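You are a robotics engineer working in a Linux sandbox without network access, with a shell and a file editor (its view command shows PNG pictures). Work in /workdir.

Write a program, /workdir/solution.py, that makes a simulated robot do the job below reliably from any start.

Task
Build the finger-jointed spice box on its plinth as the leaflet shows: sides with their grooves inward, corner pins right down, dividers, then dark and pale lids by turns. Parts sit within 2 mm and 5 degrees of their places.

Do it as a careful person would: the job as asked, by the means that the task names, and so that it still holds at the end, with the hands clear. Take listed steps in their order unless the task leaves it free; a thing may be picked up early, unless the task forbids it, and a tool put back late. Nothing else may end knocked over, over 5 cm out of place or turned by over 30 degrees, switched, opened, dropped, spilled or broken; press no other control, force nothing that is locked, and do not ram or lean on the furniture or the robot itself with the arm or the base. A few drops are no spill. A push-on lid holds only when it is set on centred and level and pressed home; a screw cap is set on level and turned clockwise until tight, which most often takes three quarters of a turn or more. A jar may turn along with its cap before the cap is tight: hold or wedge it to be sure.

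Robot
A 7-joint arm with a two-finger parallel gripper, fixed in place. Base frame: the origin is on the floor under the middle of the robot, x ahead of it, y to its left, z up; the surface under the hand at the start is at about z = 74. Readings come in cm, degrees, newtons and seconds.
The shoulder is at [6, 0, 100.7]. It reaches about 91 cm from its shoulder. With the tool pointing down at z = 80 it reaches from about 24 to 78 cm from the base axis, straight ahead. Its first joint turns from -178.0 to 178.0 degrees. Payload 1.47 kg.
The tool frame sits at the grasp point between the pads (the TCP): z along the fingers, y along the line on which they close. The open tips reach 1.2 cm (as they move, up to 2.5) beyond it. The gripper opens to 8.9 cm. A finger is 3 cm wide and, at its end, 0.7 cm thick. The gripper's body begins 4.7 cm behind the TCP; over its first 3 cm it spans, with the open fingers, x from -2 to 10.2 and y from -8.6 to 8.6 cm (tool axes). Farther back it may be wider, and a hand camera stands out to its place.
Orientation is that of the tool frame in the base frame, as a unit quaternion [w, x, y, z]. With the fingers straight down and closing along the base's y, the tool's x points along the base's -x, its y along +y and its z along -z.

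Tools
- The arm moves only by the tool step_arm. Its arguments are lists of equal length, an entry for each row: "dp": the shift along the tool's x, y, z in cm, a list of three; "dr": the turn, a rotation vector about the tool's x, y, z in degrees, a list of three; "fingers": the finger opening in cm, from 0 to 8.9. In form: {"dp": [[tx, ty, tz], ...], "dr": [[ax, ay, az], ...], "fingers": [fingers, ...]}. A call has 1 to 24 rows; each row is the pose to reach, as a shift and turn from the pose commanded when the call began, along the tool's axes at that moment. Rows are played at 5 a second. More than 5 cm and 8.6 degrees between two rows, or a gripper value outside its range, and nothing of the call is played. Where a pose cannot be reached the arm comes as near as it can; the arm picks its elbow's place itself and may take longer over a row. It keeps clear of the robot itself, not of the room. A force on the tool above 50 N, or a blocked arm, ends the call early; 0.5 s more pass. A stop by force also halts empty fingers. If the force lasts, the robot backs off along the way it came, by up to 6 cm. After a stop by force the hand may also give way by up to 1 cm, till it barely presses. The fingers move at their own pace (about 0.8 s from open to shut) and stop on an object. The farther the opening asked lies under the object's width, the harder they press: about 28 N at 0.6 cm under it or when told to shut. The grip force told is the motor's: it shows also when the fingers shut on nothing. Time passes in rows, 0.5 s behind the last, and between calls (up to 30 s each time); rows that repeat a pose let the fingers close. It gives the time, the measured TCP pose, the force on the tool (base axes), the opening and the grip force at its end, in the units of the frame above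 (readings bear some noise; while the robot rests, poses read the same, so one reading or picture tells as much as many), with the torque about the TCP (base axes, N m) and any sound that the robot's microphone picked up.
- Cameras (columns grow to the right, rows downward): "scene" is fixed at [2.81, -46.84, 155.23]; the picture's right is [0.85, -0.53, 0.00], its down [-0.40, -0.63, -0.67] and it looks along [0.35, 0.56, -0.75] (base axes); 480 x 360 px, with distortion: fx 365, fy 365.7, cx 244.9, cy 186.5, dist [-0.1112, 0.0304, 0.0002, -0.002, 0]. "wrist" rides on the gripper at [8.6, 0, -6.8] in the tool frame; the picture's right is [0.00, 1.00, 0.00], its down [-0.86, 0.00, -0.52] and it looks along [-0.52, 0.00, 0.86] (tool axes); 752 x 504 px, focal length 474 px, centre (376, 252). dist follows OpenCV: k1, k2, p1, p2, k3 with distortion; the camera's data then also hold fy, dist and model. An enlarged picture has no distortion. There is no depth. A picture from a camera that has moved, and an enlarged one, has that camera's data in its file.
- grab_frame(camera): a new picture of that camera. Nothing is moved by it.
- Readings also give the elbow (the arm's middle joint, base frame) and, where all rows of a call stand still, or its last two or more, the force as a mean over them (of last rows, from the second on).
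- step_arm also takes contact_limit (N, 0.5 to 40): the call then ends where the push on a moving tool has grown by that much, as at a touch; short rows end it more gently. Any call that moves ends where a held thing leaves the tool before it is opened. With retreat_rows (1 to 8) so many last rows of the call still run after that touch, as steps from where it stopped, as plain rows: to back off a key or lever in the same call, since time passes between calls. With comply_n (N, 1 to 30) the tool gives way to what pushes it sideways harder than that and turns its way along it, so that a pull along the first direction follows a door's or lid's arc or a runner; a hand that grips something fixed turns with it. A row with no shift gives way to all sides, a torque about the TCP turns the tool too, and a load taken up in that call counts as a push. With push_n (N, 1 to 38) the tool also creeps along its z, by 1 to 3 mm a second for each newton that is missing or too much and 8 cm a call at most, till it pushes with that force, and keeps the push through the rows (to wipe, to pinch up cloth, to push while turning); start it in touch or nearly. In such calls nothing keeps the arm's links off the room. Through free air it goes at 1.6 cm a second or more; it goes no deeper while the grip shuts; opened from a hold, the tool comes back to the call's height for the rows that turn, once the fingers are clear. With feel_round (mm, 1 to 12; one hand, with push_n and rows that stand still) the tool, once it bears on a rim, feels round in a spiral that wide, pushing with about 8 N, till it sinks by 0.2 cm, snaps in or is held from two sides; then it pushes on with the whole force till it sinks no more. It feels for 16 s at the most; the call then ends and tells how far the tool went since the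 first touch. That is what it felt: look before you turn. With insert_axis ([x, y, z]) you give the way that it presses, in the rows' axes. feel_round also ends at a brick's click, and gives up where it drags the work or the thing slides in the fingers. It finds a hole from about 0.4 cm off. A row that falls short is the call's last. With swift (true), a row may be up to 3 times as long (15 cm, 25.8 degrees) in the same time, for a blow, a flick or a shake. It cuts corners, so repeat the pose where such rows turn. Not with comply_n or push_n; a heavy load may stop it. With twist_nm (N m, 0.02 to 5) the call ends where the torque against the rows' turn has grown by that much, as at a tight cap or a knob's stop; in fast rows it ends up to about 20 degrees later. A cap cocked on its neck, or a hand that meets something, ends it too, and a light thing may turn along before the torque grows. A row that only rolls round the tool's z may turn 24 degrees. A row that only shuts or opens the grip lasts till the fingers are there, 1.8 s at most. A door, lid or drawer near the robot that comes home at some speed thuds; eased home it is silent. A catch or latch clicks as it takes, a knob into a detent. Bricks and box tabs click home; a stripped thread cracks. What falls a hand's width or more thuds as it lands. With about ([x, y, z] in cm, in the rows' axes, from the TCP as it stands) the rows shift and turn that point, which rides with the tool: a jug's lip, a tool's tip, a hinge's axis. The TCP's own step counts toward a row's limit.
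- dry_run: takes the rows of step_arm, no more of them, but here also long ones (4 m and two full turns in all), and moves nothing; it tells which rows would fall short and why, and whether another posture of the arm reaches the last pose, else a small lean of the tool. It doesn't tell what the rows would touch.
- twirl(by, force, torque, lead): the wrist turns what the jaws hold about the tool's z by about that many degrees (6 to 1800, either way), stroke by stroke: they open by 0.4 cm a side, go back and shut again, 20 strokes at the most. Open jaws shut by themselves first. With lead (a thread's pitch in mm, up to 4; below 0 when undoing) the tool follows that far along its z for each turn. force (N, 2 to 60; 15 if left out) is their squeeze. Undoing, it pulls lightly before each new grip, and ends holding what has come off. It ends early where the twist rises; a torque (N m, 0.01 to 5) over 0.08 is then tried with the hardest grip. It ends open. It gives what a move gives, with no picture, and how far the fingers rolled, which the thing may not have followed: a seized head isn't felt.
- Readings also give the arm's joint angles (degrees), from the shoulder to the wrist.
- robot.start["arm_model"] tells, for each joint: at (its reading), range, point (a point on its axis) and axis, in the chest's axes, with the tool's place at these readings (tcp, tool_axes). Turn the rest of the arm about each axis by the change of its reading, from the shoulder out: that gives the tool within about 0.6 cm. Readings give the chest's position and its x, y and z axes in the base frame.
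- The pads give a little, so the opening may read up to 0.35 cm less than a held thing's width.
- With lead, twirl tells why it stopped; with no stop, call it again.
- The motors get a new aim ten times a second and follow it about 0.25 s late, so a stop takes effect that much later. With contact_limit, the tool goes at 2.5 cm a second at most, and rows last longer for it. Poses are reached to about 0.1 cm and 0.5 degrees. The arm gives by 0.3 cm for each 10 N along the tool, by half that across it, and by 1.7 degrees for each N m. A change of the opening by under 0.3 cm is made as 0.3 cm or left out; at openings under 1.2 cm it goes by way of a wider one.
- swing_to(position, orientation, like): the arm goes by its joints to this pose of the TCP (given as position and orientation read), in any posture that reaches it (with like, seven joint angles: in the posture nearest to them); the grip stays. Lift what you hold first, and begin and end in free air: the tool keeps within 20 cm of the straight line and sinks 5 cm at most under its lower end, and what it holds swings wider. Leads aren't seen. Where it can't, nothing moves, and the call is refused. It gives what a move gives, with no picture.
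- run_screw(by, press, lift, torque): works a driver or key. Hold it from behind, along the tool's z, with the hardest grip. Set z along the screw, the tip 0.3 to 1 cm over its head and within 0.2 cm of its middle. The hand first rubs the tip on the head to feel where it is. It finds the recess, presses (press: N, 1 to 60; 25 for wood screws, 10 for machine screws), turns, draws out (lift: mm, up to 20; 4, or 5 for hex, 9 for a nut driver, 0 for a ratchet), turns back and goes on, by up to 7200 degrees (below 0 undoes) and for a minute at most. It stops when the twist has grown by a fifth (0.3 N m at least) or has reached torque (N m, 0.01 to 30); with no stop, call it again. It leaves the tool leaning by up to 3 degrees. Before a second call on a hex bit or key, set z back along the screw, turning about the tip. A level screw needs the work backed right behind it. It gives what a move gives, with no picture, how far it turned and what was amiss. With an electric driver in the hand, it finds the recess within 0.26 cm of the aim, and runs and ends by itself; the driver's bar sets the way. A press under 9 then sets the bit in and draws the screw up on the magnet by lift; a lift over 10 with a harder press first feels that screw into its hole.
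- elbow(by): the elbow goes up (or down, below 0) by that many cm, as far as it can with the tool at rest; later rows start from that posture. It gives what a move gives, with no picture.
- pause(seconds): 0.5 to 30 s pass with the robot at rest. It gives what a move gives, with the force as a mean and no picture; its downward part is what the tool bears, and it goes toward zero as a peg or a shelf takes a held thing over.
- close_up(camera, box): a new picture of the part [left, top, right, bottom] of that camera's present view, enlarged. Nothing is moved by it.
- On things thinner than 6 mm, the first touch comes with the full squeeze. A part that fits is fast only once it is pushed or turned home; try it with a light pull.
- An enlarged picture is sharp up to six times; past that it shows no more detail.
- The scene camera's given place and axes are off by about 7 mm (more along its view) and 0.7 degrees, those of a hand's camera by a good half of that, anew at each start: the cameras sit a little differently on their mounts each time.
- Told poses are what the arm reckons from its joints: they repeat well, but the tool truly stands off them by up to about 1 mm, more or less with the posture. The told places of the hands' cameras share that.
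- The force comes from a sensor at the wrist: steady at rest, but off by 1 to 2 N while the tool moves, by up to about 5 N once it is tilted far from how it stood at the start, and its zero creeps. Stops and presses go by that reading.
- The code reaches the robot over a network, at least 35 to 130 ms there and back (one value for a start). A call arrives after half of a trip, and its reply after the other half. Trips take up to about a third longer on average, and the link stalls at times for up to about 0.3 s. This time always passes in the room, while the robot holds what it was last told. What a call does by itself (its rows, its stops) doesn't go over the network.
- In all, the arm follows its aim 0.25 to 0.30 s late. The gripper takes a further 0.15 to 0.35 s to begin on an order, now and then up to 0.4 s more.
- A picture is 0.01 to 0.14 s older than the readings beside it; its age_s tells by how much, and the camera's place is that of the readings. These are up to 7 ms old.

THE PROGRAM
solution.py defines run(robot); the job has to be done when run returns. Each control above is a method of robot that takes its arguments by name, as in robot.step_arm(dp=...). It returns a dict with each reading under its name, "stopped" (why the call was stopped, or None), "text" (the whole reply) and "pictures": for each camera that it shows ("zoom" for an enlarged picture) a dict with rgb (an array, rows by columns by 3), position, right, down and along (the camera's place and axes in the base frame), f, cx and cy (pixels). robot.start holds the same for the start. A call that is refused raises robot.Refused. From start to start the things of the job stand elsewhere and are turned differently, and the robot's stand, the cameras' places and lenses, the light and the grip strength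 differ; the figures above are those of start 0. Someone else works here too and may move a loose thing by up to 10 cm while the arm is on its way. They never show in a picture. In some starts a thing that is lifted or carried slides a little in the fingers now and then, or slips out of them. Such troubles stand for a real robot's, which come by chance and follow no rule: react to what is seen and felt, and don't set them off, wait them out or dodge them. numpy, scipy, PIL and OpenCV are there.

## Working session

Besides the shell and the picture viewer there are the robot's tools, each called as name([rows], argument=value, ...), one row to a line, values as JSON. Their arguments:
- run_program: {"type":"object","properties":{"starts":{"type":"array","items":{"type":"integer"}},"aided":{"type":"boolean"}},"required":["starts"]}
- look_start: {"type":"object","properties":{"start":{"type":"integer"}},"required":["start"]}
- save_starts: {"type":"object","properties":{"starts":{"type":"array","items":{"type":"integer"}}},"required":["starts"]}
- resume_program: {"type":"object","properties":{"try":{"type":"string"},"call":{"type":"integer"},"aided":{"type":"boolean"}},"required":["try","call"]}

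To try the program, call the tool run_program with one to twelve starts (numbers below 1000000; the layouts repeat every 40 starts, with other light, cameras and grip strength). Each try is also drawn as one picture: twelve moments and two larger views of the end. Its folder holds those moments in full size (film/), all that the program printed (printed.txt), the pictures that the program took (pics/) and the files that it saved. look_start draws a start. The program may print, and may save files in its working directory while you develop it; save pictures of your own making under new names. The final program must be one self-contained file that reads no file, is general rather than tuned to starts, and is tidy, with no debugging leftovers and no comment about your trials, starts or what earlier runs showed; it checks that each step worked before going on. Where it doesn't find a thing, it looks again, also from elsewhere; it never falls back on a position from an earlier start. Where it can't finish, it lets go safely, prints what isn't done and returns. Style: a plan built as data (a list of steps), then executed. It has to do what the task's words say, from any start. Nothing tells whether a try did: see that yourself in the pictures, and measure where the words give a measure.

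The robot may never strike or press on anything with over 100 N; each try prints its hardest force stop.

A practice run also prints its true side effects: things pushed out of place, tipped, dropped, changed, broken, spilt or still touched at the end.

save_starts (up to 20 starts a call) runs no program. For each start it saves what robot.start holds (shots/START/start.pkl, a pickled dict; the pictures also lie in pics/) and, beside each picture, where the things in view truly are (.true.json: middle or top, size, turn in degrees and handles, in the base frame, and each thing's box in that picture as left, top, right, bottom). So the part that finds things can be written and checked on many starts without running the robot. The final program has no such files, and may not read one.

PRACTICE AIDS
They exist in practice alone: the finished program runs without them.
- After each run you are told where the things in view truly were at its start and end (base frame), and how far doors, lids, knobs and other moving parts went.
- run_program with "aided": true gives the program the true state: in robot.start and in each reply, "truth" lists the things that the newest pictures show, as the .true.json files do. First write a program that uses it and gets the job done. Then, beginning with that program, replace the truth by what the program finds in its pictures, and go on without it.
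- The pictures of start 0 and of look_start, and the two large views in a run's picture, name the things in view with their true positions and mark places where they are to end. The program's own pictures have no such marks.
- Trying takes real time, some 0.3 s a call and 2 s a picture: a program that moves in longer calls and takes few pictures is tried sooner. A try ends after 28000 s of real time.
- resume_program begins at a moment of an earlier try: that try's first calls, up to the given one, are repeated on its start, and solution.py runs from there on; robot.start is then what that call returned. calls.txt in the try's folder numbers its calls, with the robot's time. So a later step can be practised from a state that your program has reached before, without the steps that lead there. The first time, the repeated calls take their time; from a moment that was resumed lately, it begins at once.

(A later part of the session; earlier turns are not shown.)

```bash
cd /workdir && cat src/h_job.py
```

```text
# ---------------------------------------------------------------- doing it

NUDGES = [(0, 0, 0), (0, 0, 0), (0, 0.1, 0), (0, -0.1, 0), (0.1, 0, 0), (-0.1, 0, 0), (0, 0, 0.7), (0, 0, -0.7)]
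EASE = 0.04                 # the sides stand this far out, till the pins draw them in
REGRIP = 6.0                # the cost of putting a part down to take it anew
PATIENCE = 12               # how many troubles a step may bring


class Builder(Survey):
    def __init__(self, robot):
        super().__init__(robot)
        self.placed = {}                    # the part of each step that is done
        self.grasp = self.origin = None     # how the part in hand is held, and where it was taken
        self.tried = []                     # the tool poses that this step has gone for

    # ------------------------------------------------------------ choosing

    def efforts(self, part, pose, grasps):
        """For each grasp, its effort on a part at this pose, and the twin of the pose at which that is least."""
        obstacles, poses = self.obstacles(part), twins(part.kind, pose)
        table = np.array([[grasp.effort(twin, obstacles) + 4 * sum(map((twin @ grasp.pose).is_near, self.tried))
                           for grasp in grasps] for twin in poses])
        return table.min(0), [poses[k] for k in table.argmin(0)]

    def rests(self, kind, tall):
        """The poses in which a part can be put down: upright in a free stand, or else on end in a slot."""
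        def free(stands):
            return [stand for stand in stands if all(stand is not part.stand for part in self.loose)]

        poses = [stand.pose @ Pose.flat(0, 0, 0, yaw) for stand in free(self.stands[kind]) for yaw in (0, 180)]
        slots = free(self.stands["long side" if kind.endswith("lid") else kind])
        return poses + [pose for slot in slots if tall and kind != "pin" for pose in on_end(kind, slot)]

    def choose(self, step):
        """The next move for a step: the part, its pose, the grasp, and its seat or a rest on the way there."""
        parts = [part for part in self.loose if part.kind == step.kind]
        strays = sorted((part for part in parts if not part.stand), key=lambda part: part.distance_from(self.home @ step.seat))
        parts = strays[:1] or parts
        if not parts:
            raise Trouble(f"no {step.kind} is to be seen")
        grasps, lift = seating_grasps(step.kind), max(HANDLING[step.kind].lowest, 0) * UP
        seating, seats = self.efforts(parts[0], (self.home @ step.seat).shifted(lift), grasps)
        seating, moves = seating + [grasp.cost for grasp in grasps], []
        for part in parts:
            costs, poses = self.efforts(part, part.pose, grasps)
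            k = np.argmin(costs + seating)
            moves.append(Move(costs[k] + seating[k], part, poses[k], grasps[k], self.home.inv @ seats[k].shifted(-lift), True))
        best = min(moves, key=lambda move: move.cost)
        if best.cost > 2 * REGRIP and not best.part.stand:
            best = min(best, self.detour(best.part, seating), key=lambda move: move.cost)
        log("choice", round(best.cost, 1), best.final, ps(best.pose), "grasp", ps(best.grasp.pose), best.grasp.width, "goal", ps(best.goal))  #D
        if best.cost >= HOPELESS:
            raise Trouble(f"the {step.kind} cannot be taken as it lies")
        return best

    def detour(self, part, seating):
        """The first move of the easiest way by rests to a grasp that can seat the part."""
        rests, grasps = self.rests(part.kind, True), all_grasps(part.kind)
        costs, poses = zip(*(self.efforts(part, pose, grasps) for pose in [part.pose] + rests))
        hops = np.array(costs)[:, None] + np.array(costs[1:]) + [grasp.cost + REGRIP for grasp in grasps]
        left = np.array([(self.efforts(part, rest, seating_grasps(part.kind))[0] + seating).min() for rest in rests])
        for _ in range(2):
            left = np.minimum(left, (hops[1:].min(2) + left).min(1))
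        total = hops[0] + left[:, None]
        rest, k = np.unravel_index(total.argmin(), total.shape)
        return Move(total[rest, k], part, poses[0][k], grasps[k], poses[1 + rest][k], False)

    # ------------------------------------------------------------ picking up and putting down

    def take(self, part, grasp):
        """Closes the fingers on a part, looking at it twice on the way."""
        arm, back = self.arm, Pose(-STAND_OFF * UP)
        arm.opening = grasp.width + 3.0
        self.travel(part.pose @ grasp.pose @ back)
        arm.swing(arm.aim)
        views = [arm.look()]
        self.sight(part, views, (14, 8, 5, 3, 2))
        arm.opening = grasp.width + PLAY
        arm.move(part.pose @ grasp.pose @ back)
        if not self.sight(part, views + [arm.look()], (4, 3, 2)):
            self.lose(part)
            raise Trouble(f"the {part.kind} has been moved")
        arm.move(part.pose @ grasp.pose @ back)
        if part.stand:
            part.stand.pose = part.pose
        self.lose(part)
        if arm.feel(part.pose @ grasp.pose, 0.5, 4.0):
            raise Trouble(f"the fingers met something at the {part.kind}")
        arm.grip(0.0)
        log("  gripped", arm.width, arm.state["grip_force"], arm.force)  #D
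        if abs(arm.width - grasp.width) > 0.3:
            raise Trouble(f"the fingers missed the {part.kind}")
        view = arm.look()
        keep(view, "gripped", [part], self.scene)  #D
        shift, tilt = view.tool.offset_from(part.pose @ grasp.pose)
        self.hold = (grasp.pose @ Pose(shift * (1, 0, 1), turn(tilt * (0, 1, 0)))).inv       # the pads square it up
        self.part, self.grasp, self.origin, part.stand = self.lost.pop(), grasp, part.pose, None

    def let_go(self):
        """Opens the fingers and draws them back. The part counts as lost till it has been checked."""
        arm, part = self.arm, self.part
        part.pose, self.part = arm.tool @ self.hold, None
        self.lose(part)
        arm.grip(self.grasp.width + PLAY)
        arm.move(arm.aim @ Pose(-STAND_OFF * UP), stride=1.5)

    def put_down(self, pose):
        """Lowers the part till it rests, feeling for the mouth of its stand. Returns whether it went in."""
        arm, lift = self.arm, 3.5
        across = pose.R[:, self.part.shape.size.argmin()] * (1, 1, 0)
        self.travel(pose @ self.hold.inv)
        for aside in (0, 0.1, -0.1, 0.2, -0.2, 0.3, -0.3, 0.4, -0.4, 0.55, -0.55):
            tool = (pose @ self.hold.inv).shifted(aside * across)
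            arm.move(tool.shifted((lift + 0.4) * UP))
            arm.feel(tool.shifted(-0.8 * UP), 0.12, 2.5)
            lift = arm.tool.p[2] - tool.p[2]
            log("  put down", aside, lift, arm.force, arm.width)  #D
            if lift < 0.9:
                return True
        return False

    def put_back(self):
        """Frees the hand of a part that could not be put in, upright in a stand if it can."""
        def effort(pose):
            return self.grasp.effort(pose, self.obstacles()) + 5 * (pose is self.origin)

        self.put_down(min(self.rests(self.part.kind, False) + [self.origin], key=effort))
        self.let_go()

    # ------------------------------------------------------------ putting in

    def measure_hold(self):
        """Measures the part in the fingers, which may have slid down, and the box in one picture."""
        view, part = self.arm.look(), self.part
        part.pose, freedom = view.tool @ self.hold, HANDLING[part.kind].freedom
        pads = Pose.flat(*view.tool((0, 0, 1.5)), heading(view.tool.R[:, 1]) - 90)
        if freedom[2]:
            firm = refit(part, pads, freedom, [np.zeros(3)], [view], self.scene, (6, 3, 2))
            slid = refit(part, pads, freedom, np.outer(np.arange(0.2, 1.7, 0.1), -UP), [view], self.scene, (4, 2))
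            log("  firm, slid", firm[0], slid[0], slid[1].p[2] - part.pose.p[2])  #D
            part.pose = (slid if slid[0] > firm[0] + 0.15 else firm)[1]
        self.plinth.put(self.home)
        free = {self.plinth: (0.08, 0.08, 0.05, 0, 0, 0.1), Body("frame", pads, Shape(), riders=[part]): freedom}
        support = fit(free, [view], self.scene, (5, 3, 2))
        log("  hold", round(support[part], 2), *part.pose.offset_from(view.tool @ self.hold), "box", round(support[self.plinth], 2), *self.plinth.pose.offset_from(self.home))  #D
        keep(view, "hold", [part, self.plinth] + self.plinth.riders, self.scene)  #D
        self.hold = view.tool.inv @ part.pose

    def tool_for(self, seat, lift=0.0):
        return (self.plinth.pose @ seat @ self.hold.inv).shifted(lift * UP)

    def height_over(self, seat):
        return self.arm.tool.p[2] - self.tool_for(seat).p[2]

    def lined_up(self, kind, seat):
        """The seat, shifted and turned as far as the parts that guide its two ends stand off theirs."""
        guides = [step for step in self.placed if step.kind == HANDLING[kind].guide]
        if not guides:
            return seat
        half, offsets = SHAPES[kind].size[0] / 2, []
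        for end in seat([(half, 0, 0), (-half, 0, 0)]) * (1, 1, 0) + HEIGHT * UP:
            guide = min(guides, key=lambda step: np.linalg.norm(step.seat.p - end))
            offsets.append(seat.R.T @ ((self.plinth.pose.inv @ self.placed[guide].pose @ guide.seat.inv)(end) - end))
        x, y, _ = np.mean(offsets, 0)
        log("  lined up", *offsets)  #D
        return seat @ Pose.flat(x, y, 0, math.degrees((offsets[0][1] - offsets[1][1]) / (2 * half)))

    def slide_in(self, seat):
        """Stands a side on the edge of the ledge and slides it inward, its fingers between the others'."""
        arm = self.arm
        seat = seat @ Pose((seat.inv(self.lined_up(self.part.kind, seat).p)[0], -EASE, 0))
        if self.part.distance_from(self.home @ seat) < WALL + 1:
            self.measure_hold()
            arm.feel(self.tool_for(seat, self.height_over(seat)), 0.12, 8.0)
            return
        outside = seat @ Pose((0, -WALL - 0.25, 0))
        self.travel(self.tool_for(outside))
        for lift in (HEIGHT + 1.5, 1.5):
            self.measure_hold()
            arm.move(self.tool_for(outside, self.height_over(outside)))
            if arm.feel(self.tool_for(outside, lift), 0.5):
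                raise Trouble("the side met something on its way down")
        self.measure_hold()
        touched = arm.feel(self.tool_for(outside, -0.5), 0.1, 3.0)
        lift = self.height_over(outside) - 0.03
        log("  ledge", touched, lift, arm.force, "aim-tool", arm.aim.p - arm.tool.p)  #D
        if not touched or lift > 1.2:
            raise Trouble("the side does not stand on the ledge")
        arm.move(self.tool_for(outside, lift))
        touched = arm.feel(self.tool_for(seat, lift), 0.12, 8.0)
        log("  slid", touched, arm.force, arm.tool.p - self.tool_for(seat).p)  #D
        if np.linalg.norm(arm.tool.p - self.tool_for(seat, lift).p) > 0.3:
            arm.move(self.tool_for(outside, lift + 0.05), stride=0.4)
            raise Trouble("the side does not slide in")

    def lower_in(self, seat):
        """Enters a part where the sides truly stand, and lowers it toward the place where it belongs."""
        arm, handling = self.arm, HANDLING[self.part.kind]
        mouth, entry, lowest = self.lined_up(self.part.kind, seat), handling.entry, handling.lowest
        self.travel(self.tool_for(mouth))
        self.measure_hold()
        for x, y, yaw in NUDGES:
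            top, foot = (pose @ Pose.flat(x, y, 0, yaw) for pose in (mouth, seat))
            arm.move(self.tool_for(top, entry + 1.8), stride=2.0)
            self.measure_hold()
            arm.move(self.tool_for(top, entry + 1.2))
            legs = ((top, entry - 1.0, 0.12, handling.touch), (foot, np.clip(entry - 1.2, lowest, max(lowest, 1.2)), 0.25, 8),
                    (foot, lowest, 0.12, 8))
            touched = any(arm.feel(self.tool_for(pose, lift), stride, max(limit, handling.touch)) for pose, lift, stride, limit in legs)
            log("  lowered", (x, y, yaw), touched, self.height_over(seat), arm.force, arm.state["wrist_torque"], "aim-tool", arm.aim.p - arm.tool.p)  #D
            if self.height_over(seat) < handling.home:
                return
        raise Trouble(f"the {self.part.kind} does not go in")

    def pressed_home(self, part):
        """Presses on a part with the shut fingers. Returns whether it is then right down."""
        arm, axes = self.arm, pointing(heading(self.arm.aim.R[:, 1]) - 90)
        tool = Pose(part.pose(part.shape.size * UP) - finger_tip(0) * axes[:, 2], axes)
        over = tool.shifted(UP * (max(HANDLING[part.kind].lowest, 0) + 1.5))
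        arm.move(arm.aim.shifted(UP * max(over.p[2] - arm.aim.p[2], 0)), over)
        arm.grip(0.0)
        touched = arm.feel(tool.shifted(-1.2 * UP), 0.2, 12.0)
        log("  pressed", touched, arm.aim.p[2] - tool.p[2], arm.tool.p[2] - tool.p[2], arm.force)  #D
        return touched and abs(arm.aim.p[2] - tool.p[2]) < 0.25

    def inspect_sides(self):
        """Measures where the sides truly stand. One that is off its seat, and not yet pinned, is to be done again."""
        view, sides = self.view_from_above(), {step: part for step, part in self.placed.items() if step.kind.endswith("side")}
        self.plinth.put(self.datum)
        for side in reversed(sides.values()):
            side.pose = refit(side, side.pose, (0.5, 0.5, 0, 0, 0, 2), [np.zeros(3)], [view], self.scene, (8, 5, 3, 2))[1]
        support = fit({side: (0.1, 0.1, 0, 0, 0, 0.3) for side in sides.values()}, [view], self.scene, (4, 3, 2))
        keep(view, "inspect", [self.plinth] + self.plinth.riders, self.scene)  #D
        for s, p in sides.items(): log("    ", p.kind, round(support[p], 2), *(lambda q: ((q.p - s.seat.p)[:2], rotvec(q.R @ s.seat.R.T)[2]))(self.plinth.pose.inv @ p.pose))  #D
        pinned = len(sides) < len(self.placed)
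        for step, side in sides.items():
            off = min(side.distance_from(twin) for twin in twins(side.kind, self.datum @ step.seat))
            if not pinned and (support[side] < 0.6 or off > 0.35):
                self.lose(self.placed.pop(step))
        if self.lost:
            raise Trouble("a side stands off its place")

    # ------------------------------------------------------------ the steps

    def advance(self, step):
        """Moves a part for this step once: to its seat, or to a rest where it can be taken better."""
        if self.part:
            self.put_back()
        while self.lost:
            self.find_again(self.lost[0])
        self.search([step.kind])
        move = self.choose(step)
        part, goal = move.part, self.home @ move.goal if move.final else move.goal
        part.pose = move.pose
        self.tried += [move.pose @ move.grasp.pose, goal @ move.grasp.pose]
        self.take(part, move.grasp)
        if not move.final:
            if not self.put_down(goal):
                raise Trouble(f"the {step.kind} does not go into its stand")
            self.let_go()
            return
        getattr(self, step.method)(move.goal)
        self.let_go()
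        part.pose = self.plinth.pose @ move.goal
        if step.method == "lower_in" and not self.pressed_home(part):
            raise Trouble(f"the {step.kind} is not right down")
        self.placed[step] = part
        self.plinth.riders.append(self.lost.pop())
        self.tried.clear()
        if step.kind in ("long side", "short side", "pin"):
            self.inspect_sides()

    def recover(self):
        """Gets clear after a trouble. A part that has left the fingers is likeliest to be right under them."""
        arm, part = self.arm, self.part
        arm.wait(1.5)
        if part and arm.width < self.grasp.width - 0.3:
            log("DROPPED", part.kind, arm.tool.p, "in box frame", self.home.inv(arm.tool.p))  #D
            pose = arm.tool @ self.hold
            part.pose, self.part = pose.shifted(UP * (self.bench + 0.4 - pose(part.shape.corners)[:, 2].min())), None
            self.lose(part)
            del self.tried[-2:]
        elif not part and arm.opening == 0:
            arm.grip(arm.width + PLAY)
        self.rise()

    def build(self):
        """Works through the plan. Returns the steps that are not done."""
        moves = Counter()
        while (steps := [step for step in PLAN if step not in self.placed]) and moves[steps[0]] < PATIENCE:
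            log("==", steps[0].name, self.arm.state["t"])  #D
            dump(self)  #D
            moves[steps[0]] += 1
            try:
                self.advance(steps[0])
            except Trouble as trouble:
                print(f"{steps[0].name}: {trouble}")
                log("TROUBLE", trouble)  #D
                with suppress(Trouble):
                    self.recover()
        return steps


def run(robot):
    builder, undone = Builder(robot), PLAN
    try:
        builder.calibrate()
        builder.search(HANDLING)
        undone = builder.build()
        if builder.part:
            builder.put_back()
        builder.view_from_above()
    except Trouble as trouble:
        print(trouble)
    print("not done: " + ", ".join(step.name for step in undone) if undone else "the box is built")
```

```bash
cd /workdir && cat src/c_fit.py
```

```text
# ---------------------------------------------------------------- fitting models to pictures

def camera_of(picture):
    axes = np.column_stack([picture[k] for k in ("right", "down", "along")])
    return Pose(picture["position"], Rotation.from_matrix(axes).as_matrix())


class View:
    """A picture of the hand camera, with the tool's pose and opening at that moment."""

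    def __init__(self, picture, tool, width, mount):
        self.rgb = picture["rgb"]
        self.smooth = cv2.GaussianBlur(self.rgb.astype(np.float32), (0, 0), 0.7)
        self.f, self.centre = picture["f"], np.array([picture["cx"], picture["cy"]]) - 0.5
        self.told, self.tool, self.mount = camera_of(picture), tool, mount
        self.hand = Body("hand", tool, hand_shape(width))
        self.truth = getattr(View, "truth", None)  #D

    @cached_property
    def materials(self):
        """For each pixel the material nearest in colour, taking the mat as the white balance."""
        colour = self.smooth + 8.0
        red, green, blue = np.moveaxis(colour, -1, 0)
        teal = (green > 1.25 * red) & (blue < 1.15 * green) & (green > 50)
        if teal.mean() < 0.03:
            return np.full(teal.shape, -1)
        expected = np.minimum((PALETTE + 8.0) * np.median(colour[teal], 0) / (PALETTE[0, 0] + 8.0), 260.0)
        weights = np.array([[1, -1, 0], [0, -1, 1], [0, 0.22, 0]], np.float32).T
        features, samples = np.log(colour) @ weights, np.log(expected.reshape(-1, 3)) @ weights
        return (np.square(samples).sum(1) - 2 * features @ samples.T).argmin(-1) // PALETTE.shape[1]

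    @property
    def camera(self):
        return self.told @ self.mount.pose

    def project(self, points):
        local = self.camera.inv(points)
        return self.centre + self.f * local[..., :2] / np.maximum(local[..., 2:], 0.1)

    def shows(self, pixels, margin=0):
        size = np.array(self.rgb.shape[1::-1])
        return ((pixels >= margin) & (pixels < size - 1 - margin)).all(-1)

    def colours(self, pixels):
        grid = pixels.reshape(-1, pixels.shape[-2], 2).astype(np.float32)
        found = cv2.remap(self.smooth, grid, None, cv2.INTER_LINEAR, borderMode=cv2.BORDER_REPLICATE)
        return found.reshape(pixels.shape[:-1] + (3,))


def cast(origin, targets, bodies):
    """For rays from origin through targets: the distance to the first body hit, and its material."""
    rays = unit(targets - origin)
    nearest, material = np.full(len(rays), np.inf), np.zeros(len(rays), int)
    for body in bodies:
        middle = body.middle - origin
        near = np.nonzero(middle @ middle - (rays @ middle) ** 2 < body.shape.size @ body.shape.size / 4)[0]
        if not len(near):
            continue
        local = rays[near] @ body.pose.R
        local[np.abs(local) < 1e-9] = 1e-9
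        t = (body.shape.boxes - body.pose.inv(origin))[None] / local[:, None, None]
        enter, leave = t.min(2).max(2), t.max(2).min(2)
        enter[(enter > leave) | (enter < 0)] = np.inf
        first = enter.min(1)
        closer = first < nearest[near]
        nearest[near[closer]] = first[closer]
        material[near[closer]] = body.shape.box_material[enter.argmin(1)[closer]]
    return nearest, material


@dataclass
class Outline:
    """The edge points of a body that one view shows, and where the picture has them."""
    body: Body
    view: View
    local: np.ndarray       # in the body's frame
    normal: np.ndarray      # in the picture, away from the body
    contrast: np.ndarray    # the change of colour to expect along the normal
    weight: np.ndarray
    lengthwise: np.ndarray  # whether the edge runs along the body
    seen: np.ndarray = None
    found: np.ndarray = None

    def pixels(self):
        return self.view.project(self.body.pose(self.local))

    def search(self, reach):
        """Looks for each edge within reach pixels along its normal."""
        steps = np.arange(-reach - 1.5, reach + 1.6, 0.5)
        start, along = self.pixels(), self.normal[:, ::-1] * (1, -1)
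        lines = start[:, None] + steps[:, None] * self.normal[:, None]
        colours = sum(self.view.colours(lines + k * along[:, None]) for k in (-1, 0, 1)) / 3
        profile = np.einsum("nsc,nc->ns", colours, self.contrast)
        slope, steps = (profile[:, 3:] - profile[:, :-3]) / 1.5, steps[:-3] + 0.75
        mid = slope[:, 1:-1]
        peaks = np.where((mid >= slope[:, :-2]) & (mid > slope[:, 2:]), mid, 0)
        best = (peaks * np.exp(-0.5 * (steps[1:-1] / reach) ** 2)).argmax(1)
        rows = np.arange(len(best))
        before, top, after = (slope[rows, best + k] for k in range(3))
        shift = steps[best + 1] + 0.25 * (before - after) / np.minimum(before - 2 * top + after, -1e-6)
        self.found = peaks[rows, best] > 3.0
        self.seen = start + np.where(self.found, shift, 0)[:, None] * self.normal

    def misses(self):
        return ((self.seen - self.pixels()) * self.normal).sum(1)


def outline(body, view, scene):
    """Works out which edges of a body show in a view, and against what."""
    e, eye = body.shape.edges, view.camera.p
    place, along, a, b = e[:, 0:3], e[:, 3:6], e[:, 6:9], e[:, 9:12]
    radius, kind, material = e[:, 12:13], e[:, 13], e[:, 14].astype(int)
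    ray = unit(place - body.pose.inv(eye))
    face_a, face_b = -(ray * a).sum(1), -(ray * b).sum(1)
    crease = (face_a > 0) & (face_b > 0) & (kind != FLANK)
    up = body.pose.R[2]
    top_a, top_b = (a @ up > 0.7) & (face_a > 0.2), (b @ up > 0.7) & (face_b > 0.2)
    keep = np.where(crease | (kind == HOLE), top_a | top_b, (face_a > 0) | (face_b > 0)) | (kind == FLANK)
    out = unit(np.cross(along, ray))
    away = np.where(crease[:, None], np.where(top_a[:, None], b, a), a + b)
    out[(kind != FLANK) & ((out * away).sum(1) < 0)] *= -1
    inset = np.where(((out * a).sum(1) < (out * b).sum(1))[:, None], a, b)
    inset = np.where(crease[:, None], (a + b) / 2, inset)
    local = np.where((kind == FLANK)[:, None], place + radius * out, place - radius * inset)
    keep &= np.linalg.norm(np.cross(along, ray), axis=1) > 0.25
    keep &= view.shows(view.project(body.pose(local)), 4)
    local, out, along, kind, material, crease = (v[keep] for v in (local, out, along, kind, material, crease))

    points, out = body.pose(local), out @ body.pose.R.T
    depth = np.linalg.norm(points - eye, axis=1)
    others = [other for other in scene if other is not body] + [view.hand]
    gap = out * (0.04 + 2.5 * depth[:, None] / view.f)
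    behind, backdrop = cast(eye, points + gap, others + [body])
    hidden = cast(eye, points + 0.3 * gap, [body])[0] < depth - 0.6
    for probe in (points + gap, points - gap):
        hidden |= cast(eye, probe, others)[0] < depth - 0.25
    alike = crease | (kind == HOLE) | (backdrop == material)
    on_top = (top_a | top_b)[keep] & (kind != FLANK)
    contrast, shadow = PALETTE[backdrop, 0] - PALETTE[material, 1 - on_top], unit(PALETTE[backdrop, 0])
    darkening = (unit(contrast) * shadow).sum(1)
    by_hue = (backdrop == 0) & (darkening > 0) & (material != DARK)     # else a shadow would pass for the edge
    contrast = unit(contrast) - shadow * (darkening * by_hue)[:, None]
    contrast[alike] = -1
    weight = np.where(kind == HOLE, 1.0, np.where(alike, on_top * np.where(crease, 0.3, 0.8), 1.0))
    pixels = view.project(points)
    tangent = unit(view.project(points + 0.01 * along @ body.pose.R.T) - pixels)
    normal = tangent[:, ::-1] * (1, -1)
    normal[((view.project(points + 0.01 * out) - pixels) * normal).sum(1) < 0] *= -1
    lengthwise = np.abs(along[:, body.shape.size.argmax()]) > 0.99
    use = ~hidden & (weight > 0) & ~(crease & (material == DARK))
    return Outline(body, view, local[use], normal[use], unit(contrast[use]), weight[use], lengthwise[use])


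def jacobian(line, frame):
    """How far the outline's points move along their normals as frame shifts and turns about itself."""
    camera, points = line.view.camera, line.body.pose(line.local)
    c = camera.inv(points)
    slope = np.column_stack([line.normal, -(line.normal * c[:, :2]).sum(1) / c[:, 2]]) * line.view.f / c[:, 2:]
    slope = slope @ camera.R.T @ frame.R
    return np.hstack([slope, np.radians(np.cross(frame.inv(points), slope))])


def fit(free, views, scene=(), reaches=(8, 5, 3, 2)):
    """Moves the free bodies till their edges lie on those in the views.

    free maps a body (or the camera's mount) to how far it may be off along and about its own axes.
    Returns, for each body, the share of its edges that the pictures confirm.
    """
    bodies = list(free)
    shown = list(dict.fromkeys(b for body in bodies for b in [body] + body.riders if len(b.shape.boxes)))
    scene = list(dict.fromkeys(shown + list(scene)))
    priors = [body.pose for body in bodies]
    stiffness = np.concatenate([1 / np.maximum(free[body], 1e-4) ** 2 for body in bodies])
    for reach in reaches:
        lines = [outline(body, view, scene) for body in shown if len(body.shape.edges) for view in views]
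        lines = [line for line in lines if len(line.local)]
        for line in lines:
            line.search(reach)
        for scale in (reach / 2, reach / 3, reach / 4):
            strayed = np.concatenate([np.concatenate(b.pose.offset_from(p)) for b, p in zip(bodies, priors)])
            matrix, pull = np.diag(stiffness), -stiffness * strayed
            for line in lines:
                miss, rows = line.misses(), np.zeros((len(line.local), len(stiffness)))
                for k, body in enumerate(bodies):
                    if line.body is body or line.body in body.riders:
                        rows[:, 6 * k:6 * k + 6] = jacobian(line, body.pose)
                    elif body.kind == "mount":
                        rows[:, 6 * k:6 * k + 6] = -jacobian(line, line.view.camera)
                weight = line.weight * line.found / (1 + (miss / scale) ** 2) ** 2
                matrix += rows.T @ (rows * weight[:, None])
                pull += rows.T @ (weight * miss)
            for body, step in zip(bodies, np.linalg.solve(matrix, pull).reshape(-1, 6)):
                body.put(body.pose @ Pose(step[:3], turn(step[3:])))
    return {body: confirmed([line for line in lines if line.body is body]) for body in shown}


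def confirmed(lines):
    """The share of a body's edges that were found in place; edges along it and across it count alike."""
    if not lines:
        return 0.0
    weight = np.concatenate([line.weight for line in lines])
    lengthwise = np.concatenate([line.lengthwise for line in lines])
    good = weight * np.concatenate([line.found & (np.abs(line.misses()) < 1.5) for line in lines])
    groups = [(good[group].sum(), weight[group].sum()) for group in (lengthwise, ~lengthwise)]
    return sum(g / max(w, 5.0) for g, w in groups) / max(sum(min(w / 5.0, 1.0) for _, w in groups), 1.0)


def refit(part, frame, freedom, starts, views, scene, reaches=(14, 8, 5, 3, 2)):
    """Fits a part that moves with frame, from several shifts of it. Returns the best support and pose."""
    results = []
    for shift in starts:
        copy = Body(part.kind, part.pose)
        carrier = Body("frame", frame, Shape(), riders=[copy])
        carrier.put(frame.shifted(shift))
        results.append((fit({carrier: freedom}, views, [b for b in scene if b is not part], reaches)[copy], copy.pose))
    return max(results, key=lambda result: result[0])


def fit_mount(mount, target, views):
    """Fits the camera's mount and a level target together, starting from what each view tells by itself."""
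    freedom, starts = (1, 1, 1, 0, 0, 2), list(itertools.product((-1, 0, 1), (-1, 0, 1), (0,)))
    places = [refit(target, target.pose, freedom, starts, [view], [])[1].p for view in views]
    rows = np.vstack([np.hstack([np.eye(3), -view.camera.R]) for view in views] + [0.2 * np.eye(6)[3:]])
    place, shift = np.linalg.lstsq(rows, np.concatenate(places + [np.zeros(3)]), rcond=None)[0].reshape(2, 3)
    target.pose, mount.pose = Pose(place, target.pose.R), mount.pose @ Pose(shift)
    return fit({target: freedom, mount: (0.3, 0.3, 0.4, 0.4, 0.4, 0.4)}, views, (), (12, 8, 5, 3, 2, 2))[target]
```

```bash
cd /workdir && cat src/d_find.py; cat devtail.py build.py droptest.py dev.py lg.sh
```

```text
# ---------------------------------------------------------------- finding things from scratch

CELL, MAP_CELLS = 0.25, 340
PROOF = {"pin": 0.35}           # the share of its edges that a thing must show, where it is not the usual one


def spot(view, z, patches, turns, count):
    """The best places on the level z for a pattern of (material, length, width, weight, y) patches."""
    camera = view.camera
    middle = camera.p + camera.R[:, 2] * (z - camera.p[2]) / min(camera.R[2, 2], -0.5)
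    ticks = (np.arange(MAP_CELLS) - MAP_CELLS // 2) * CELL
    grid = middle * (1, 1, 0) + np.stack(np.broadcast_arrays(ticks, ticks[:, None], z), -1)
    pixels = np.clip(view.project(grid), -9, 9999).astype(np.float32)
    maps = {material: cv2.remap((view.materials == MATERIALS.index(material)).astype(np.float32),
                                pixels, None, cv2.INTER_LINEAR) for material, *_ in patches}
    half = math.ceil(max(math.hypot(p[1], p[2] + 2 * abs(p[4])) for p in patches) / 2 / CELL) + 1
    span = np.arange(-half, half + 1) * CELL
    scores = np.zeros((len(turns), MAP_CELLS, MAP_CELLS), np.float32)
    for score, yaw in zip(scores, np.radians(turns)):
        u = span * math.cos(yaw) + span[:, None] * math.sin(yaw)
        v = span[:, None] * math.cos(yaw) - span * math.sin(yaw)
        for name, seen in maps.items():
            kernel = np.zeros(u.shape, np.float32)
            for material, length, width, weight, y in patches:
                if material == name:
                    inside = np.clip(0.5 + np.minimum(length / 2 - np.abs(u), width / 2 - np.abs(v - y)) / CELL, 0, 1)
                    kernel += weight * inside / inside.sum()
            score += cv2.filter2D(seen, -1, kernel, borderType=cv2.BORDER_CONSTANT)
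    best = scores.max(0)
    rows, columns = np.nonzero((best == ndimage.maximum_filter(best, 9)) & (best > 0.35))
    order = np.argsort(-best[rows, columns])[:count]
    return [Pose.flat(*grid[r, c], turns[scores[:, r, c].argmax()]) for r, c in zip(rows[order], columns[order])]


def face(material, length, width, rim=1.5):
    """The pattern of a rectangle of one material that ends where it should."""
    share = length * width / ((length + 2 * rim) * (width + 2 * rim))
    return [(material, length, width, 1 / (1 - share), 0), (material, length + 2 * rim, width + 2 * rim, -1 / (1 - share), 0)]


@dataclass
class Look:
    """One way in which a thing shows from above."""
    patches: list
    top: float              # the height of the pattern over the bench
    below: Pose             # the thing's frame, from the middle of the pattern
    turn_step: float
    stand: str              # what it stands in or on


def upright(material, length, width, height, foot, turn_step, stand="mat"):
    return Look(face(material, length, width), foot + height, Pose((0, 0, -height)), turn_step, stand)


LOOKS = {
    "plinth": [upright("walnut", 25.5, 14.4, 0.0, LEDGE, 3)],
    "long side": [upright("pine", LENGTH, WALL, HEIGHT, 0.4, 2, "rack")],
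    "short side": [upright("pine", 12.4, WALL, HEIGHT, 0.4, 3, "rack")],
    "long divider": [upright("beech", 22.1, PLY, 4.7, 0.4, 1.5, "rack")],
    "cross divider": [upright("beech", 11.0, PLY, 5.5, 0.4, 3, "small rack")],
    "pin": [upright("brass", 1.0, 1.0, PIN_LENGTH, 0.6, 180, "pin block")],
    "dark lid": [upright("walnut", 10.8, 5.4, LID_TOP, 0.0, 4)],
    "pale lid": [upright("pine", 10.8, 5.4, LID_TOP, 0.0, 4)],
}
LEAFLET_FOOT = [("pine", 42.0, 1.2, 3.0, -1.0), ("pine", 50.0, 1.2, -3.0, -1.0), ("mat", 42.0, 2.0, 0.5, 1.5)]


def sightings(kind, view, bench, known, count):
    """Up to count things of this kind that the view shows whole, apart from the known ones."""
    found, eye = [], view.camera.p
    for look in LOOKS[kind]:
        for pose in spot(view, bench + look.top, look.patches, np.arange(0, 180, look.turn_step), 16):
            if len(found) == count:
                break
            probes = pose([(x, y, 0) for x in (-0.7, 0, 0.7) for y in (-0.8, -0.4, 0, 0.4, 0.8)])
            if cast(eye, probes, list(known) + found)[0].min() < np.linalg.norm(pose.p - eye) + 1.5:
                continue
            tries = {}
            for aside in (0.0, -0.6, 0.6):
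                body = Body(kind, pose @ Pose((0, aside, 0)) @ look.below)
                body.stand = Body(look.stand, body.pose)
                body.riders = [body.stand]
                tries[body] = fit({body: (1, 1, 0.1 if known else 1, 0, 0, 3)}, [view], known, (9, 5, 3, 2))[body]
                body.riders = []
            body = max(tries, key=tries.get)
            corners = body.pose(body.shape.corners * (0.85, 0.85, 1))
            whole = view.shows(view.project(corners)).all() and (not known or np.isinf(cast(eye, corners, [view.hand])[0]).all())
            if whole and tries[body] > PROOF.get(kind, 0.78):
                found.append(body)
    return found


def face_grooves(side, view):
    """Turns the model of a side about if its grooves, which show as dark notches, are on the other face."""
    grooves = CROSSINGS if side.kind == "long side" else (0.0,)
    pixels = view.project(side.pose([[(x, y, HEIGHT) for x in grooves] for y in (0.5, -0.5)]))
    front, back = view.colours(pixels).sum(2)[:, view.shows(pixels).all(0)]
    if front.sum() > back.sum():
        side.pose = side.pose @ Pose.flat(0, 0, 0, 180)


# ---------------------------------------------------------------- finding a part in any attitude

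ANY_WAY, LEVEL = (0.5, 0.5, 0.5, 5, 5, 5), (0.5, 0.5, 0.5, 0, 0, 5)
WARM = [MATERIALS.index(material) for material in ("walnut", "pine", "beech", "brass")]
SQUARE = Rotation.create_group("O")         # the attitudes in which a box stands level


class Clues:
    """Where a view shows a material that no known body accounts for (1), and where it does not (-1)."""
    COARSE = 4

    def __init__(self, view, material, scene):
        self.view, (height, width) = view, view.materials.shape
        pixels = np.mgrid[1.5:height:self.COARSE, 1.5:width:self.COARSE][::-1].transpose(1, 2, 0)
        targets = self.point(pixels.reshape(-1, 2), 1.0)
        depth, known = (v.reshape(pixels.shape[:2]) for v in cast(view.camera.p, targets, scene + [view.hand]))
        printed = cast(view.camera.p, targets, [b for b in scene if b.kind in ("leaflet", "robot")])[0]
        unclear = ndimage.binary_dilation((known == material) | np.isfinite(printed).reshape(known.shape))
        wooden = ndimage.binary_dilation(np.isin(known, WARM))
        self.depth, unclear, wooden = (v.repeat(self.COARSE, 0).repeat(self.COARSE, 1)[:height, :width] for v in (depth, unclear, wooden))
        cases = [unclear, view.materials == material, ~np.isin(view.materials, WARM), wooden]
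        self.sign = np.select(cases, [0, 1, -1, -0.3], 0.7).astype(np.float32)

    def point(self, pixels, depth):
        rays = np.column_stack([(pixels - self.view.centre) / self.view.f, np.ones(len(pixels))])
        return self.view.camera(rays * depth)

    def patches(self, z, least):
        """The places on the level z of the patches that are bigger than least, the biggest first."""
        mask = cv2.morphologyEx((self.sign == 1).astype(np.uint8), cv2.MORPH_OPEN, np.ones((3, 3)))
        _, _, stats, middles = cv2.connectedComponentsWithStats(mask)
        eye, areas = self.view.camera.p, stats[1:, cv2.CC_STAT_AREA]
        rays = self.point(middles[1:], 1.0) - eye
        places = eye + rays * (z - eye[2]) / rays[:, 2:]
        return [places[k] for k in np.argsort(-areas) if areas[k] * ((eye[2] - z) / self.view.f) ** 2 > least]

    def agreement(self, points, normals, areas):
        """For each row of surface points, the area that shows on the material less the area that shows off it."""
        rays = points - self.view.camera.p.astype(np.float32)
        distance = np.linalg.norm(rays, axis=-1)
        pixels = self.view.project(points)
        u, v = np.moveaxis(np.clip(pixels + 0.5, 0, np.array(self.sign.shape[::-1]) - 1).astype(int), -1, 0)
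        sign = np.where(self.view.shows(pixels) & (distance < self.depth[v, u] + 0.7), self.sign[v, u], -0.1)
        return (sign * np.maximum(-(rays * normals).sum(-1) / distance, 0)) @ areas


def skin(shape, count=120):
    """Points spread at random over a shape's surface, from its middle, with their normals and areas."""
    chance, sizes = np.random.default_rng(0), shape.boxes[:, 1] - shape.boxes[:, 0]
    faces = sizes.prod(1, keepdims=True) / sizes
    box, axis = np.divmod(chance.choice(faces.size, 20 * count, p=faces.ravel() / faces.sum()), 3)
    share, side = chance.random((len(box), 3)), chance.integers(2, size=len(box))
    share[np.arange(len(box)), axis] = side
    points, normals = shape.boxes[box, 0] + share * sizes[box], np.eye(3)[axis] * (2 * side[:, None] - 1)
    outer = np.nonzero(~shape.contains(points + 0.01 * normals))[0]
    area = 2 * faces.sum() * len(outer) / len(box)
    return points[outer[:count]] - shape.middle, normals[outer[:count]], np.full(count, area / count)


def rough_pose(shape, clues, line, seed):
    """The pose near a line at which a shape best fills the patches that the views show."""
    chance, (points, normals, areas) = np.random.default_rng(seed), skin(shape)
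    middles = np.linspace(*line, 8000) + chance.normal(size=(8000, 3)) * np.minimum(shape.size.max() / 8, 2.5)
    turns = Rotation.random(len(middles), random_state=seed)
    if seed % 2:
        turns = Rotation.from_rotvec(np.outer(chance.random(len(turns)), np.pi * UP)) * SQUARE[chance.integers(24, size=len(turns))]
    for spread in np.geomspace(1.0, 0.06, 14):
        axes = turns.as_matrix().transpose(0, 2, 1)
        placed, facing = middles[:, None] + points @ axes, normals @ axes
        order = np.argsort(-sum(clue.agreement(placed, facing, areas) for clue in clues))
        parents = np.tile(order[:40], 15)
        noise = chance.normal(size=(len(parents), 6)) * spread * chance.random((len(parents), 1))
        noise[:40] = 0
        middles = middles[parents] + 1.2 * noise[:, :3]
        turns = turns[parents] * Rotation.from_rotvec(noise[:, 3:] * np.where(shape.size < shape.size.max(), 0.25, 0.7))
    return Pose(middles[0] - turns[0].apply(shape.middle), turns[0].as_matrix())


def exact_poses(kind, pose, views, scene):
    """Fits a part's edges from a rough pose, each way up. Yields the support and the pose."""
    for flip in np.vstack([np.zeros(3), 180 * np.eye(3)]):
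        trial = Body(kind, pose @ Pose(R=turn(flip)).about(SHAPES[kind].middle))
        yield refit(trial, Pose(trial.middle), ANY_WAY, [np.zeros(3)], views, scene, (12, 8, 5, 3, 2))


def identify(kind, views, scene, line, likely):
    """The part of this kind that the views show near a line, or at the likely pose; None if they show none."""
    shape = SHAPES[kind]
    alike = [body for body in scene if body.shape.box_material[0] == shape.box_material[0]]
    clues = [Clues(view, shape.box_material[0], scene) for view in views]
    guesses = [rough_pose(shape, clues, line, seed) for seed in range(4)] + ([likely] if likely else [])
    points, normals, areas = skin(shape, 400)

    def merit(result):
        support, pose = result
        placed = pose(points + shape.middle)
        filled = sum(clue.agreement(placed, normals @ pose.R.T, areas) for clue in clues) / (len(clues) * areas.sum() / 4)
        return support + filled / 2 - 2 * (clearance(placed, alike) < -0.3)

    results = [result for guess in guesses for result in exact_poses(kind, guess, views, scene)]
    log("  identify", [(round(float(r[0]), 2), round(float(merit(r) - r[0]), 2)) for r in (max(results[k:k + 4], key=merit) for k in range(0, len(results), 4))])  #D
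    support, pose = max(results, key=merit)
    if support < 0.6 or merit((support, pose)) < 0.7:
        return None
    if kind == "pin":
        pose = max((pose @ Pose.flat(0, 0, 0, spin) for spin in range(0, 360, 3)), key=lambda twin: twin.R[2, 0])
    axis = np.abs(pose.R[2]).argmax()
    upward = pose.R[:, axis] * np.sign(pose.R[2, axis])
    if upward[2] > 0.99:
        level = Body(kind, Pose(R=Rotation.align_vectors(UP, upward)[0].as_matrix()).about(pose(shape.corners).mean(0)) @ pose)
        level_support, level_pose = refit(level, Pose(level.middle), LEVEL, [np.zeros(3)], views, scene, (8, 5, 3, 2))
        log("  level", support, level_support, np.degrees(np.arccos(min(upward[2], 1))))  #D
        if level_support > support - (0.2 if kind == "pin" and axis == 2 else 0.03):
            pose = level_pose
    return Body(kind, pose)


import pickle, time
np.set_printoptions(precision=2, suppress=True, linewidth=200)
_LOG = open("log.txt", "w"); _N = [0, 0]
def log(*a):
    print(*[round(float(x), 3) if isinstance(x, (float, np.floating)) else x for x in a], file=_LOG, flush=True)
def ps(p): return f"{p.p} {rotvec(p.R).round(1)}"
def _view(view):
    return dict(rgb=cv2.imencode(".png", view.rgb)[1], f=view.f, centre=view.centre, told=(view.told.p, view.told.R), tool=(view.tool.p, view.tool.R),
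                mount=(view.mount.pose.p, view.mount.pose.R), hand=view.hand.shape.boxes, truth=getattr(view, "truth", None))
def keep(view, name, bodies, scene):
    _N[0] += 1
    every = list(dict.fromkeys(list(bodies) + list(scene)))
    pickle.dump(dict(_view(view), n=len(bodies), bodies=[(b.kind, b.pose.p, b.pose.R) for b in every]), open(f"v{_N[0]:03d}_{name}.pk", "wb"))
    log(f"      [v{_N[0]:03d}]")
def keep_all(views, name, kind, line, likely, survey):
    _N[0] += 1
    pickle.dump(dict(views=[_view(v) for v in views], kind=kind, line=line, likely=likely and (likely.p, likely.R), bench=survey.bench,
                     bodies=[(b.kind, b.pose.p, b.pose.R) for b in survey.scene]), open(f"v{_N[0]:03d}_{name}.pk", "wb"))
    log(f"  examine {kind} {line[0]}      [v{_N[0]:03d}]")

import sys, types, base64, zlib
def _module():
    m = types.ModuleType(__name__); m.__dict__.update(_G); sys.modules[__name__] = m
_G = globals()
def dump(builder):
    _module(); arm = builder.arm; robot, state, placed = arm.robot, arm.state, builder.placed
    arm.robot = arm.state = None; builder.placed = {PLAN.index(s): p for s, p in placed.items()}
    pickle.dump((state["t"], builder), open(f"state_{_N[1]:02d}.pk", "wb")); log(f"  (state {_N[1]})"); _N[1] += 1
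    arm.robot, arm.state, builder.placed = robot, state, placed
def resumed(robot, blob):
    _module(); t, builder = pickle.loads(zlib.decompress(base64.b64decode(blob)))
    builder.arm.robot, builder.arm.state = robot, robot.start
    builder.placed = {PLAN[k]: p for k, p in builder.placed.items()}
    for b in builder.scene + builder.lost: b.shape = SHAPES[b.kind]
    log("RESUMED", t, robot.start["t"])
    return builder
import glob,sys,re,base64,zlib
src=''.join(open(f).read() for f in sorted(glob.glob('/workdir/src/[a-z]_*.py')))
if 'final' in sys.argv:
    src=''.join(l for l in src.splitlines(True) if not l.rstrip().endswith('#D'))
else:
    src+=open('/workdir/devtail.py').read()
    if 'resume' in sys.argv:   # build.py resume RUN N
        d=sorted(glob.glob(f'/workdir/runs/{sys.argv[2]}*'))[-1]; n=int(sys.argv[3])
        blob=base64.b64encode(zlib.compress(open(f'{d}/state_{n:02d}.pk','rb').read())).decode()
        src+=f"\nBLOB={blob!r}\n"+open('/workdir/resumetail.py').read()
        t=[float(l.split()[-1]) for l in open(d+'/log.txt') if l.startswith('==')]
        calls=[l.split() for l in open(d+'/calls.txt') if l[0].isdigit()]
        print(d, 'call', [c for c in calls if float(c[1])<=t[n]+.04][-2:])
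    for a in sys.argv:
        if a.endswith('.py') and a!=sys.argv[0]: src+=open(a).read()
open('/workdir/solution.py','w').write(src)
compile(src,'s','exec'); print(len(src.splitlines()),'lines')

def _truth(b, kind):
    t = View.truth or []
    name = {"pin": "pin", "dark lid": "walnut bay", "pale lid": "pine bay", "long side": "long finger", "short side": "short finger"}.get(kind, kind)
    return [(x["centre"], x.get("yaw"), x.get("tilt")) for x in t if name in x["name"]]

def run(robot):
    b = Builder(robot); b.calibrate(); b.search(HANDLING); arm = b.arm
    rng = np.random.default_rng(int(abs(b.home.p.sum()) * 1000))
    kinds = KINDS if "KINDS" in globals() else ["cross divider", "pin", "long divider", str(rng.choice(["long side", "short side"])), str(rng.choice(["dark lid", "pale lid"]))]
    for kind in kinds:
        step = next(s for s in PLAN if s.kind == kind); b.tried.clear()
        log("== DROP", kind, arm.state["t"]); dump(b)
        try:
            move = b.choose(step); move.part.pose = move.pose; stand = move.part.stand
            b.take(move.part, move.grasp); b.rise()
            way = unit((b.home.p - arm.aim.p) * (1, 1, 0)); far = rng.uniform(1.5, 6) if "lid" not in kind else rng.uniform(4, 12)
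            arm.move(arm.aim.shifted(way * far * 0.3))
            arm.opening = move.grasp.width + 1.0
            arm.play([arm.aim.shifted(way * far * k / 4) for k in range(1, 6)])
            arm.grip(0.0); b.recover()
        except Trouble as t:
            log("TROUBLE in drop", t); b.recover()
        for n in range(5):
            log("== try", n, kind, arm.state["t"]); dump(b)
            try:
                if b.part: b.put_back()
                while b.lost: b.find_again(b.lost[0])
                log("  truth", _truth(b, kind))
                if not any(p.kind == kind and not p.stand for p in b.loose): print(kind, "NOT FOUND"); log("NOT FOUND"); break
                move = b.choose(step); part = move.part
                if move.final and n and part.pose.R[2, 2] > 0.99 or move.final and min(part.distance_from(t) for t in twins(kind, stand.pose)) < 0.5:
                    print(kind, "recovered after", n, "moves"); part.stand = stand; break
                part.pose = move.pose; b.tried += [move.pose @ move.grasp.pose]
                b.take(part, move.grasp)
                if move.final: b.put_back(); continue
                if not b.put_down(move.goal): raise Trouble("not into its stand")
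                b.let_go()
            except Trouble as t:
                log("TROUBLE", t); print(kind, t)
                with suppress(Trouble): b.recover()
                if "as it lies" in str(t): break
        else:
            print(kind, "NOT recovered")
        with suppress(Trouble):
            if b.part: b.put_back()
        b.lost.clear()
        for p in b.loose: p.stand = p.stand or Body("mat", p.pose)
    b.view_from_above()
import pickle,glob,os,json,sys
exec(''.join(open(f).read() for f in sorted(glob.glob('/workdir/src/[a-z]_*.py'))))
def log(*a): print(*a)
def keep(*a): pass
from PIL import Image, ImageDraw
np.set_printoptions(precision=3,suppress=True,linewidth=170)
def tool_of(st):
    q=st['orientation']; return Pose(st['position'],Rotation.from_quat(list(q[1:])+[q[0]]).as_matrix())
def view_of(f,mount):
    r=pickle.load(open(f,'rb')); st=r.get('state',r); p=r['pictures'].get('wrist') or r['pictures']['zoom']
    v=View(p,tool_of(st),st['width'],mount); v.truth=r.get('truth'); v.name=os.path.basename(f); return v
def draw(view,bodies,scene=(),sc=1.0,reach=2):
    im=Image.fromarray(view.rgb).resize((int(752*sc),int(504*sc)),Image.LANCZOS); d=ImageDraw.Draw(im)
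    for b in bodies:
        l=outline(b,view,list(dict.fromkeys(list(bodies)+list(scene))))
        if not len(l.local): continue
        l.search(reach)
        for p,m,f,w in zip((l.pixels()+.5)*sc,l.misses(),l.found,l.weight):
            c=('lime' if w>.5 else 'cyan') if f and abs(m)<1.5 else 'red'
            d.rectangle([p[0]-.6,p[1]-.6,p[0]+.6,p[1]+.6],fill=c)
    d.text((3,3),getattr(view,'name',''),fill='yellow')
    return im
def sheet(ims,out='/workdir/pics/a.png',cols=2):
    w=max(i.width for i in ims);h=max(i.height for i in ims)
    M=Image.new('RGB',(w*cols,h*((len(ims)+cols-1)//cols)))
    for k,i in enumerate(ims): M.paste(i,((k%cols)*w,(k//cols)*h))
    M.save(out)
def ps(p): return f"{p.p} {rotvec(p.R)}"
KIND={'long finger-jointed side':'long side','short finger-jointed side':'short side','long divider':'long divider','cross divider':'cross divider','brass corner pin':'pin','walnut bay lid':'dark lid','pine bay lid':'pale lid'}
def bodies_of(truth):
    return [Body(KIND[t['name']],Pose.flat(t['centre'][0],t['centre'][1],t['foot_top_z'][0],t['yaw'])) for t in truth if t['name'] in KIND]
def slabs(B):
    return [Body('rack',b.pose,Shape().solid('dark',[block(30,8,(-.4,1.4)) if b.kind!='pin' else block(4,4,(-.6,3))])) for b in B if 'lid' not in b.kind]
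def fitted(s):
    p,R,L=pickle.load(open(f'runs/008_start{s}/fit.pk','rb'))
    return Body('mount',Pose(p,R),Shape()),[Body(k,Pose(a,b)) for k,a,b in L]
def _view(r,name=''):
    told=Pose(*r['told'])
    pic=dict(rgb=cv2.imdecode(r['rgb'],1),f=r['f'],cx=r['centre'][0]+.5,cy=r['centre'][1]+.5,position=told.p,right=told.R[:,0],down=told.R[:,1],along=told.R[:,2])
    v=View(pic,Pose(*r['tool']),1,Body('mount',Pose(*r['mount']),Shape())); v.hand.shape.boxes=r['hand']; v.name=name; v.truth=r.get('truth')
    return v
def kept(f):
    r=pickle.load(open(f,'rb')); B=[Body(b[0],Pose(b[1],b[2])) for b in r['bodies']]
    return _view(r,os.path.basename(f)),B[:r['n']],B
def kept_all(f):
    r=pickle.load(open(f,'rb')); B=[Body(b[0],Pose(b[1],b[2])) for b in r['bodies']]
    return [_view(v,f[5:]) for v in r['views']],r['kind'],r['line'],r['likely'] and Pose(*r['likely']),B
def state(run,n):
    import types
    f=sorted(glob.glob(f'runs/{run}*'))[-1]+f'/state_{n:02d}.pk'
    class U(pickle.Unpickler):
        def find_class(s,m,n): return globals()[n] if n in globals() and not m.startswith(('numpy','scipy')) else super().find_class(m,n)
    t,b=U(open(f,'rb')).load(); b.placed={PLAN[k]:p for k,p in b.placed.items()}
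    for x in b.scene+b.lost: x.shape=SHAPES[x.kind]
    return b
#!/bin/bash
d=$(ls -d runs/$1* | tail -1); cut -c1-230 $d/log.txt | grep -v '^found\|^  swing\|STOP stopped in row [0-9]*: the force on' | sed ':a;N;$!ba;s/\n      \[v/ [v/g' | sed 's/  */ /g; s/\[ /[/g; s/ \]/]/g'
```

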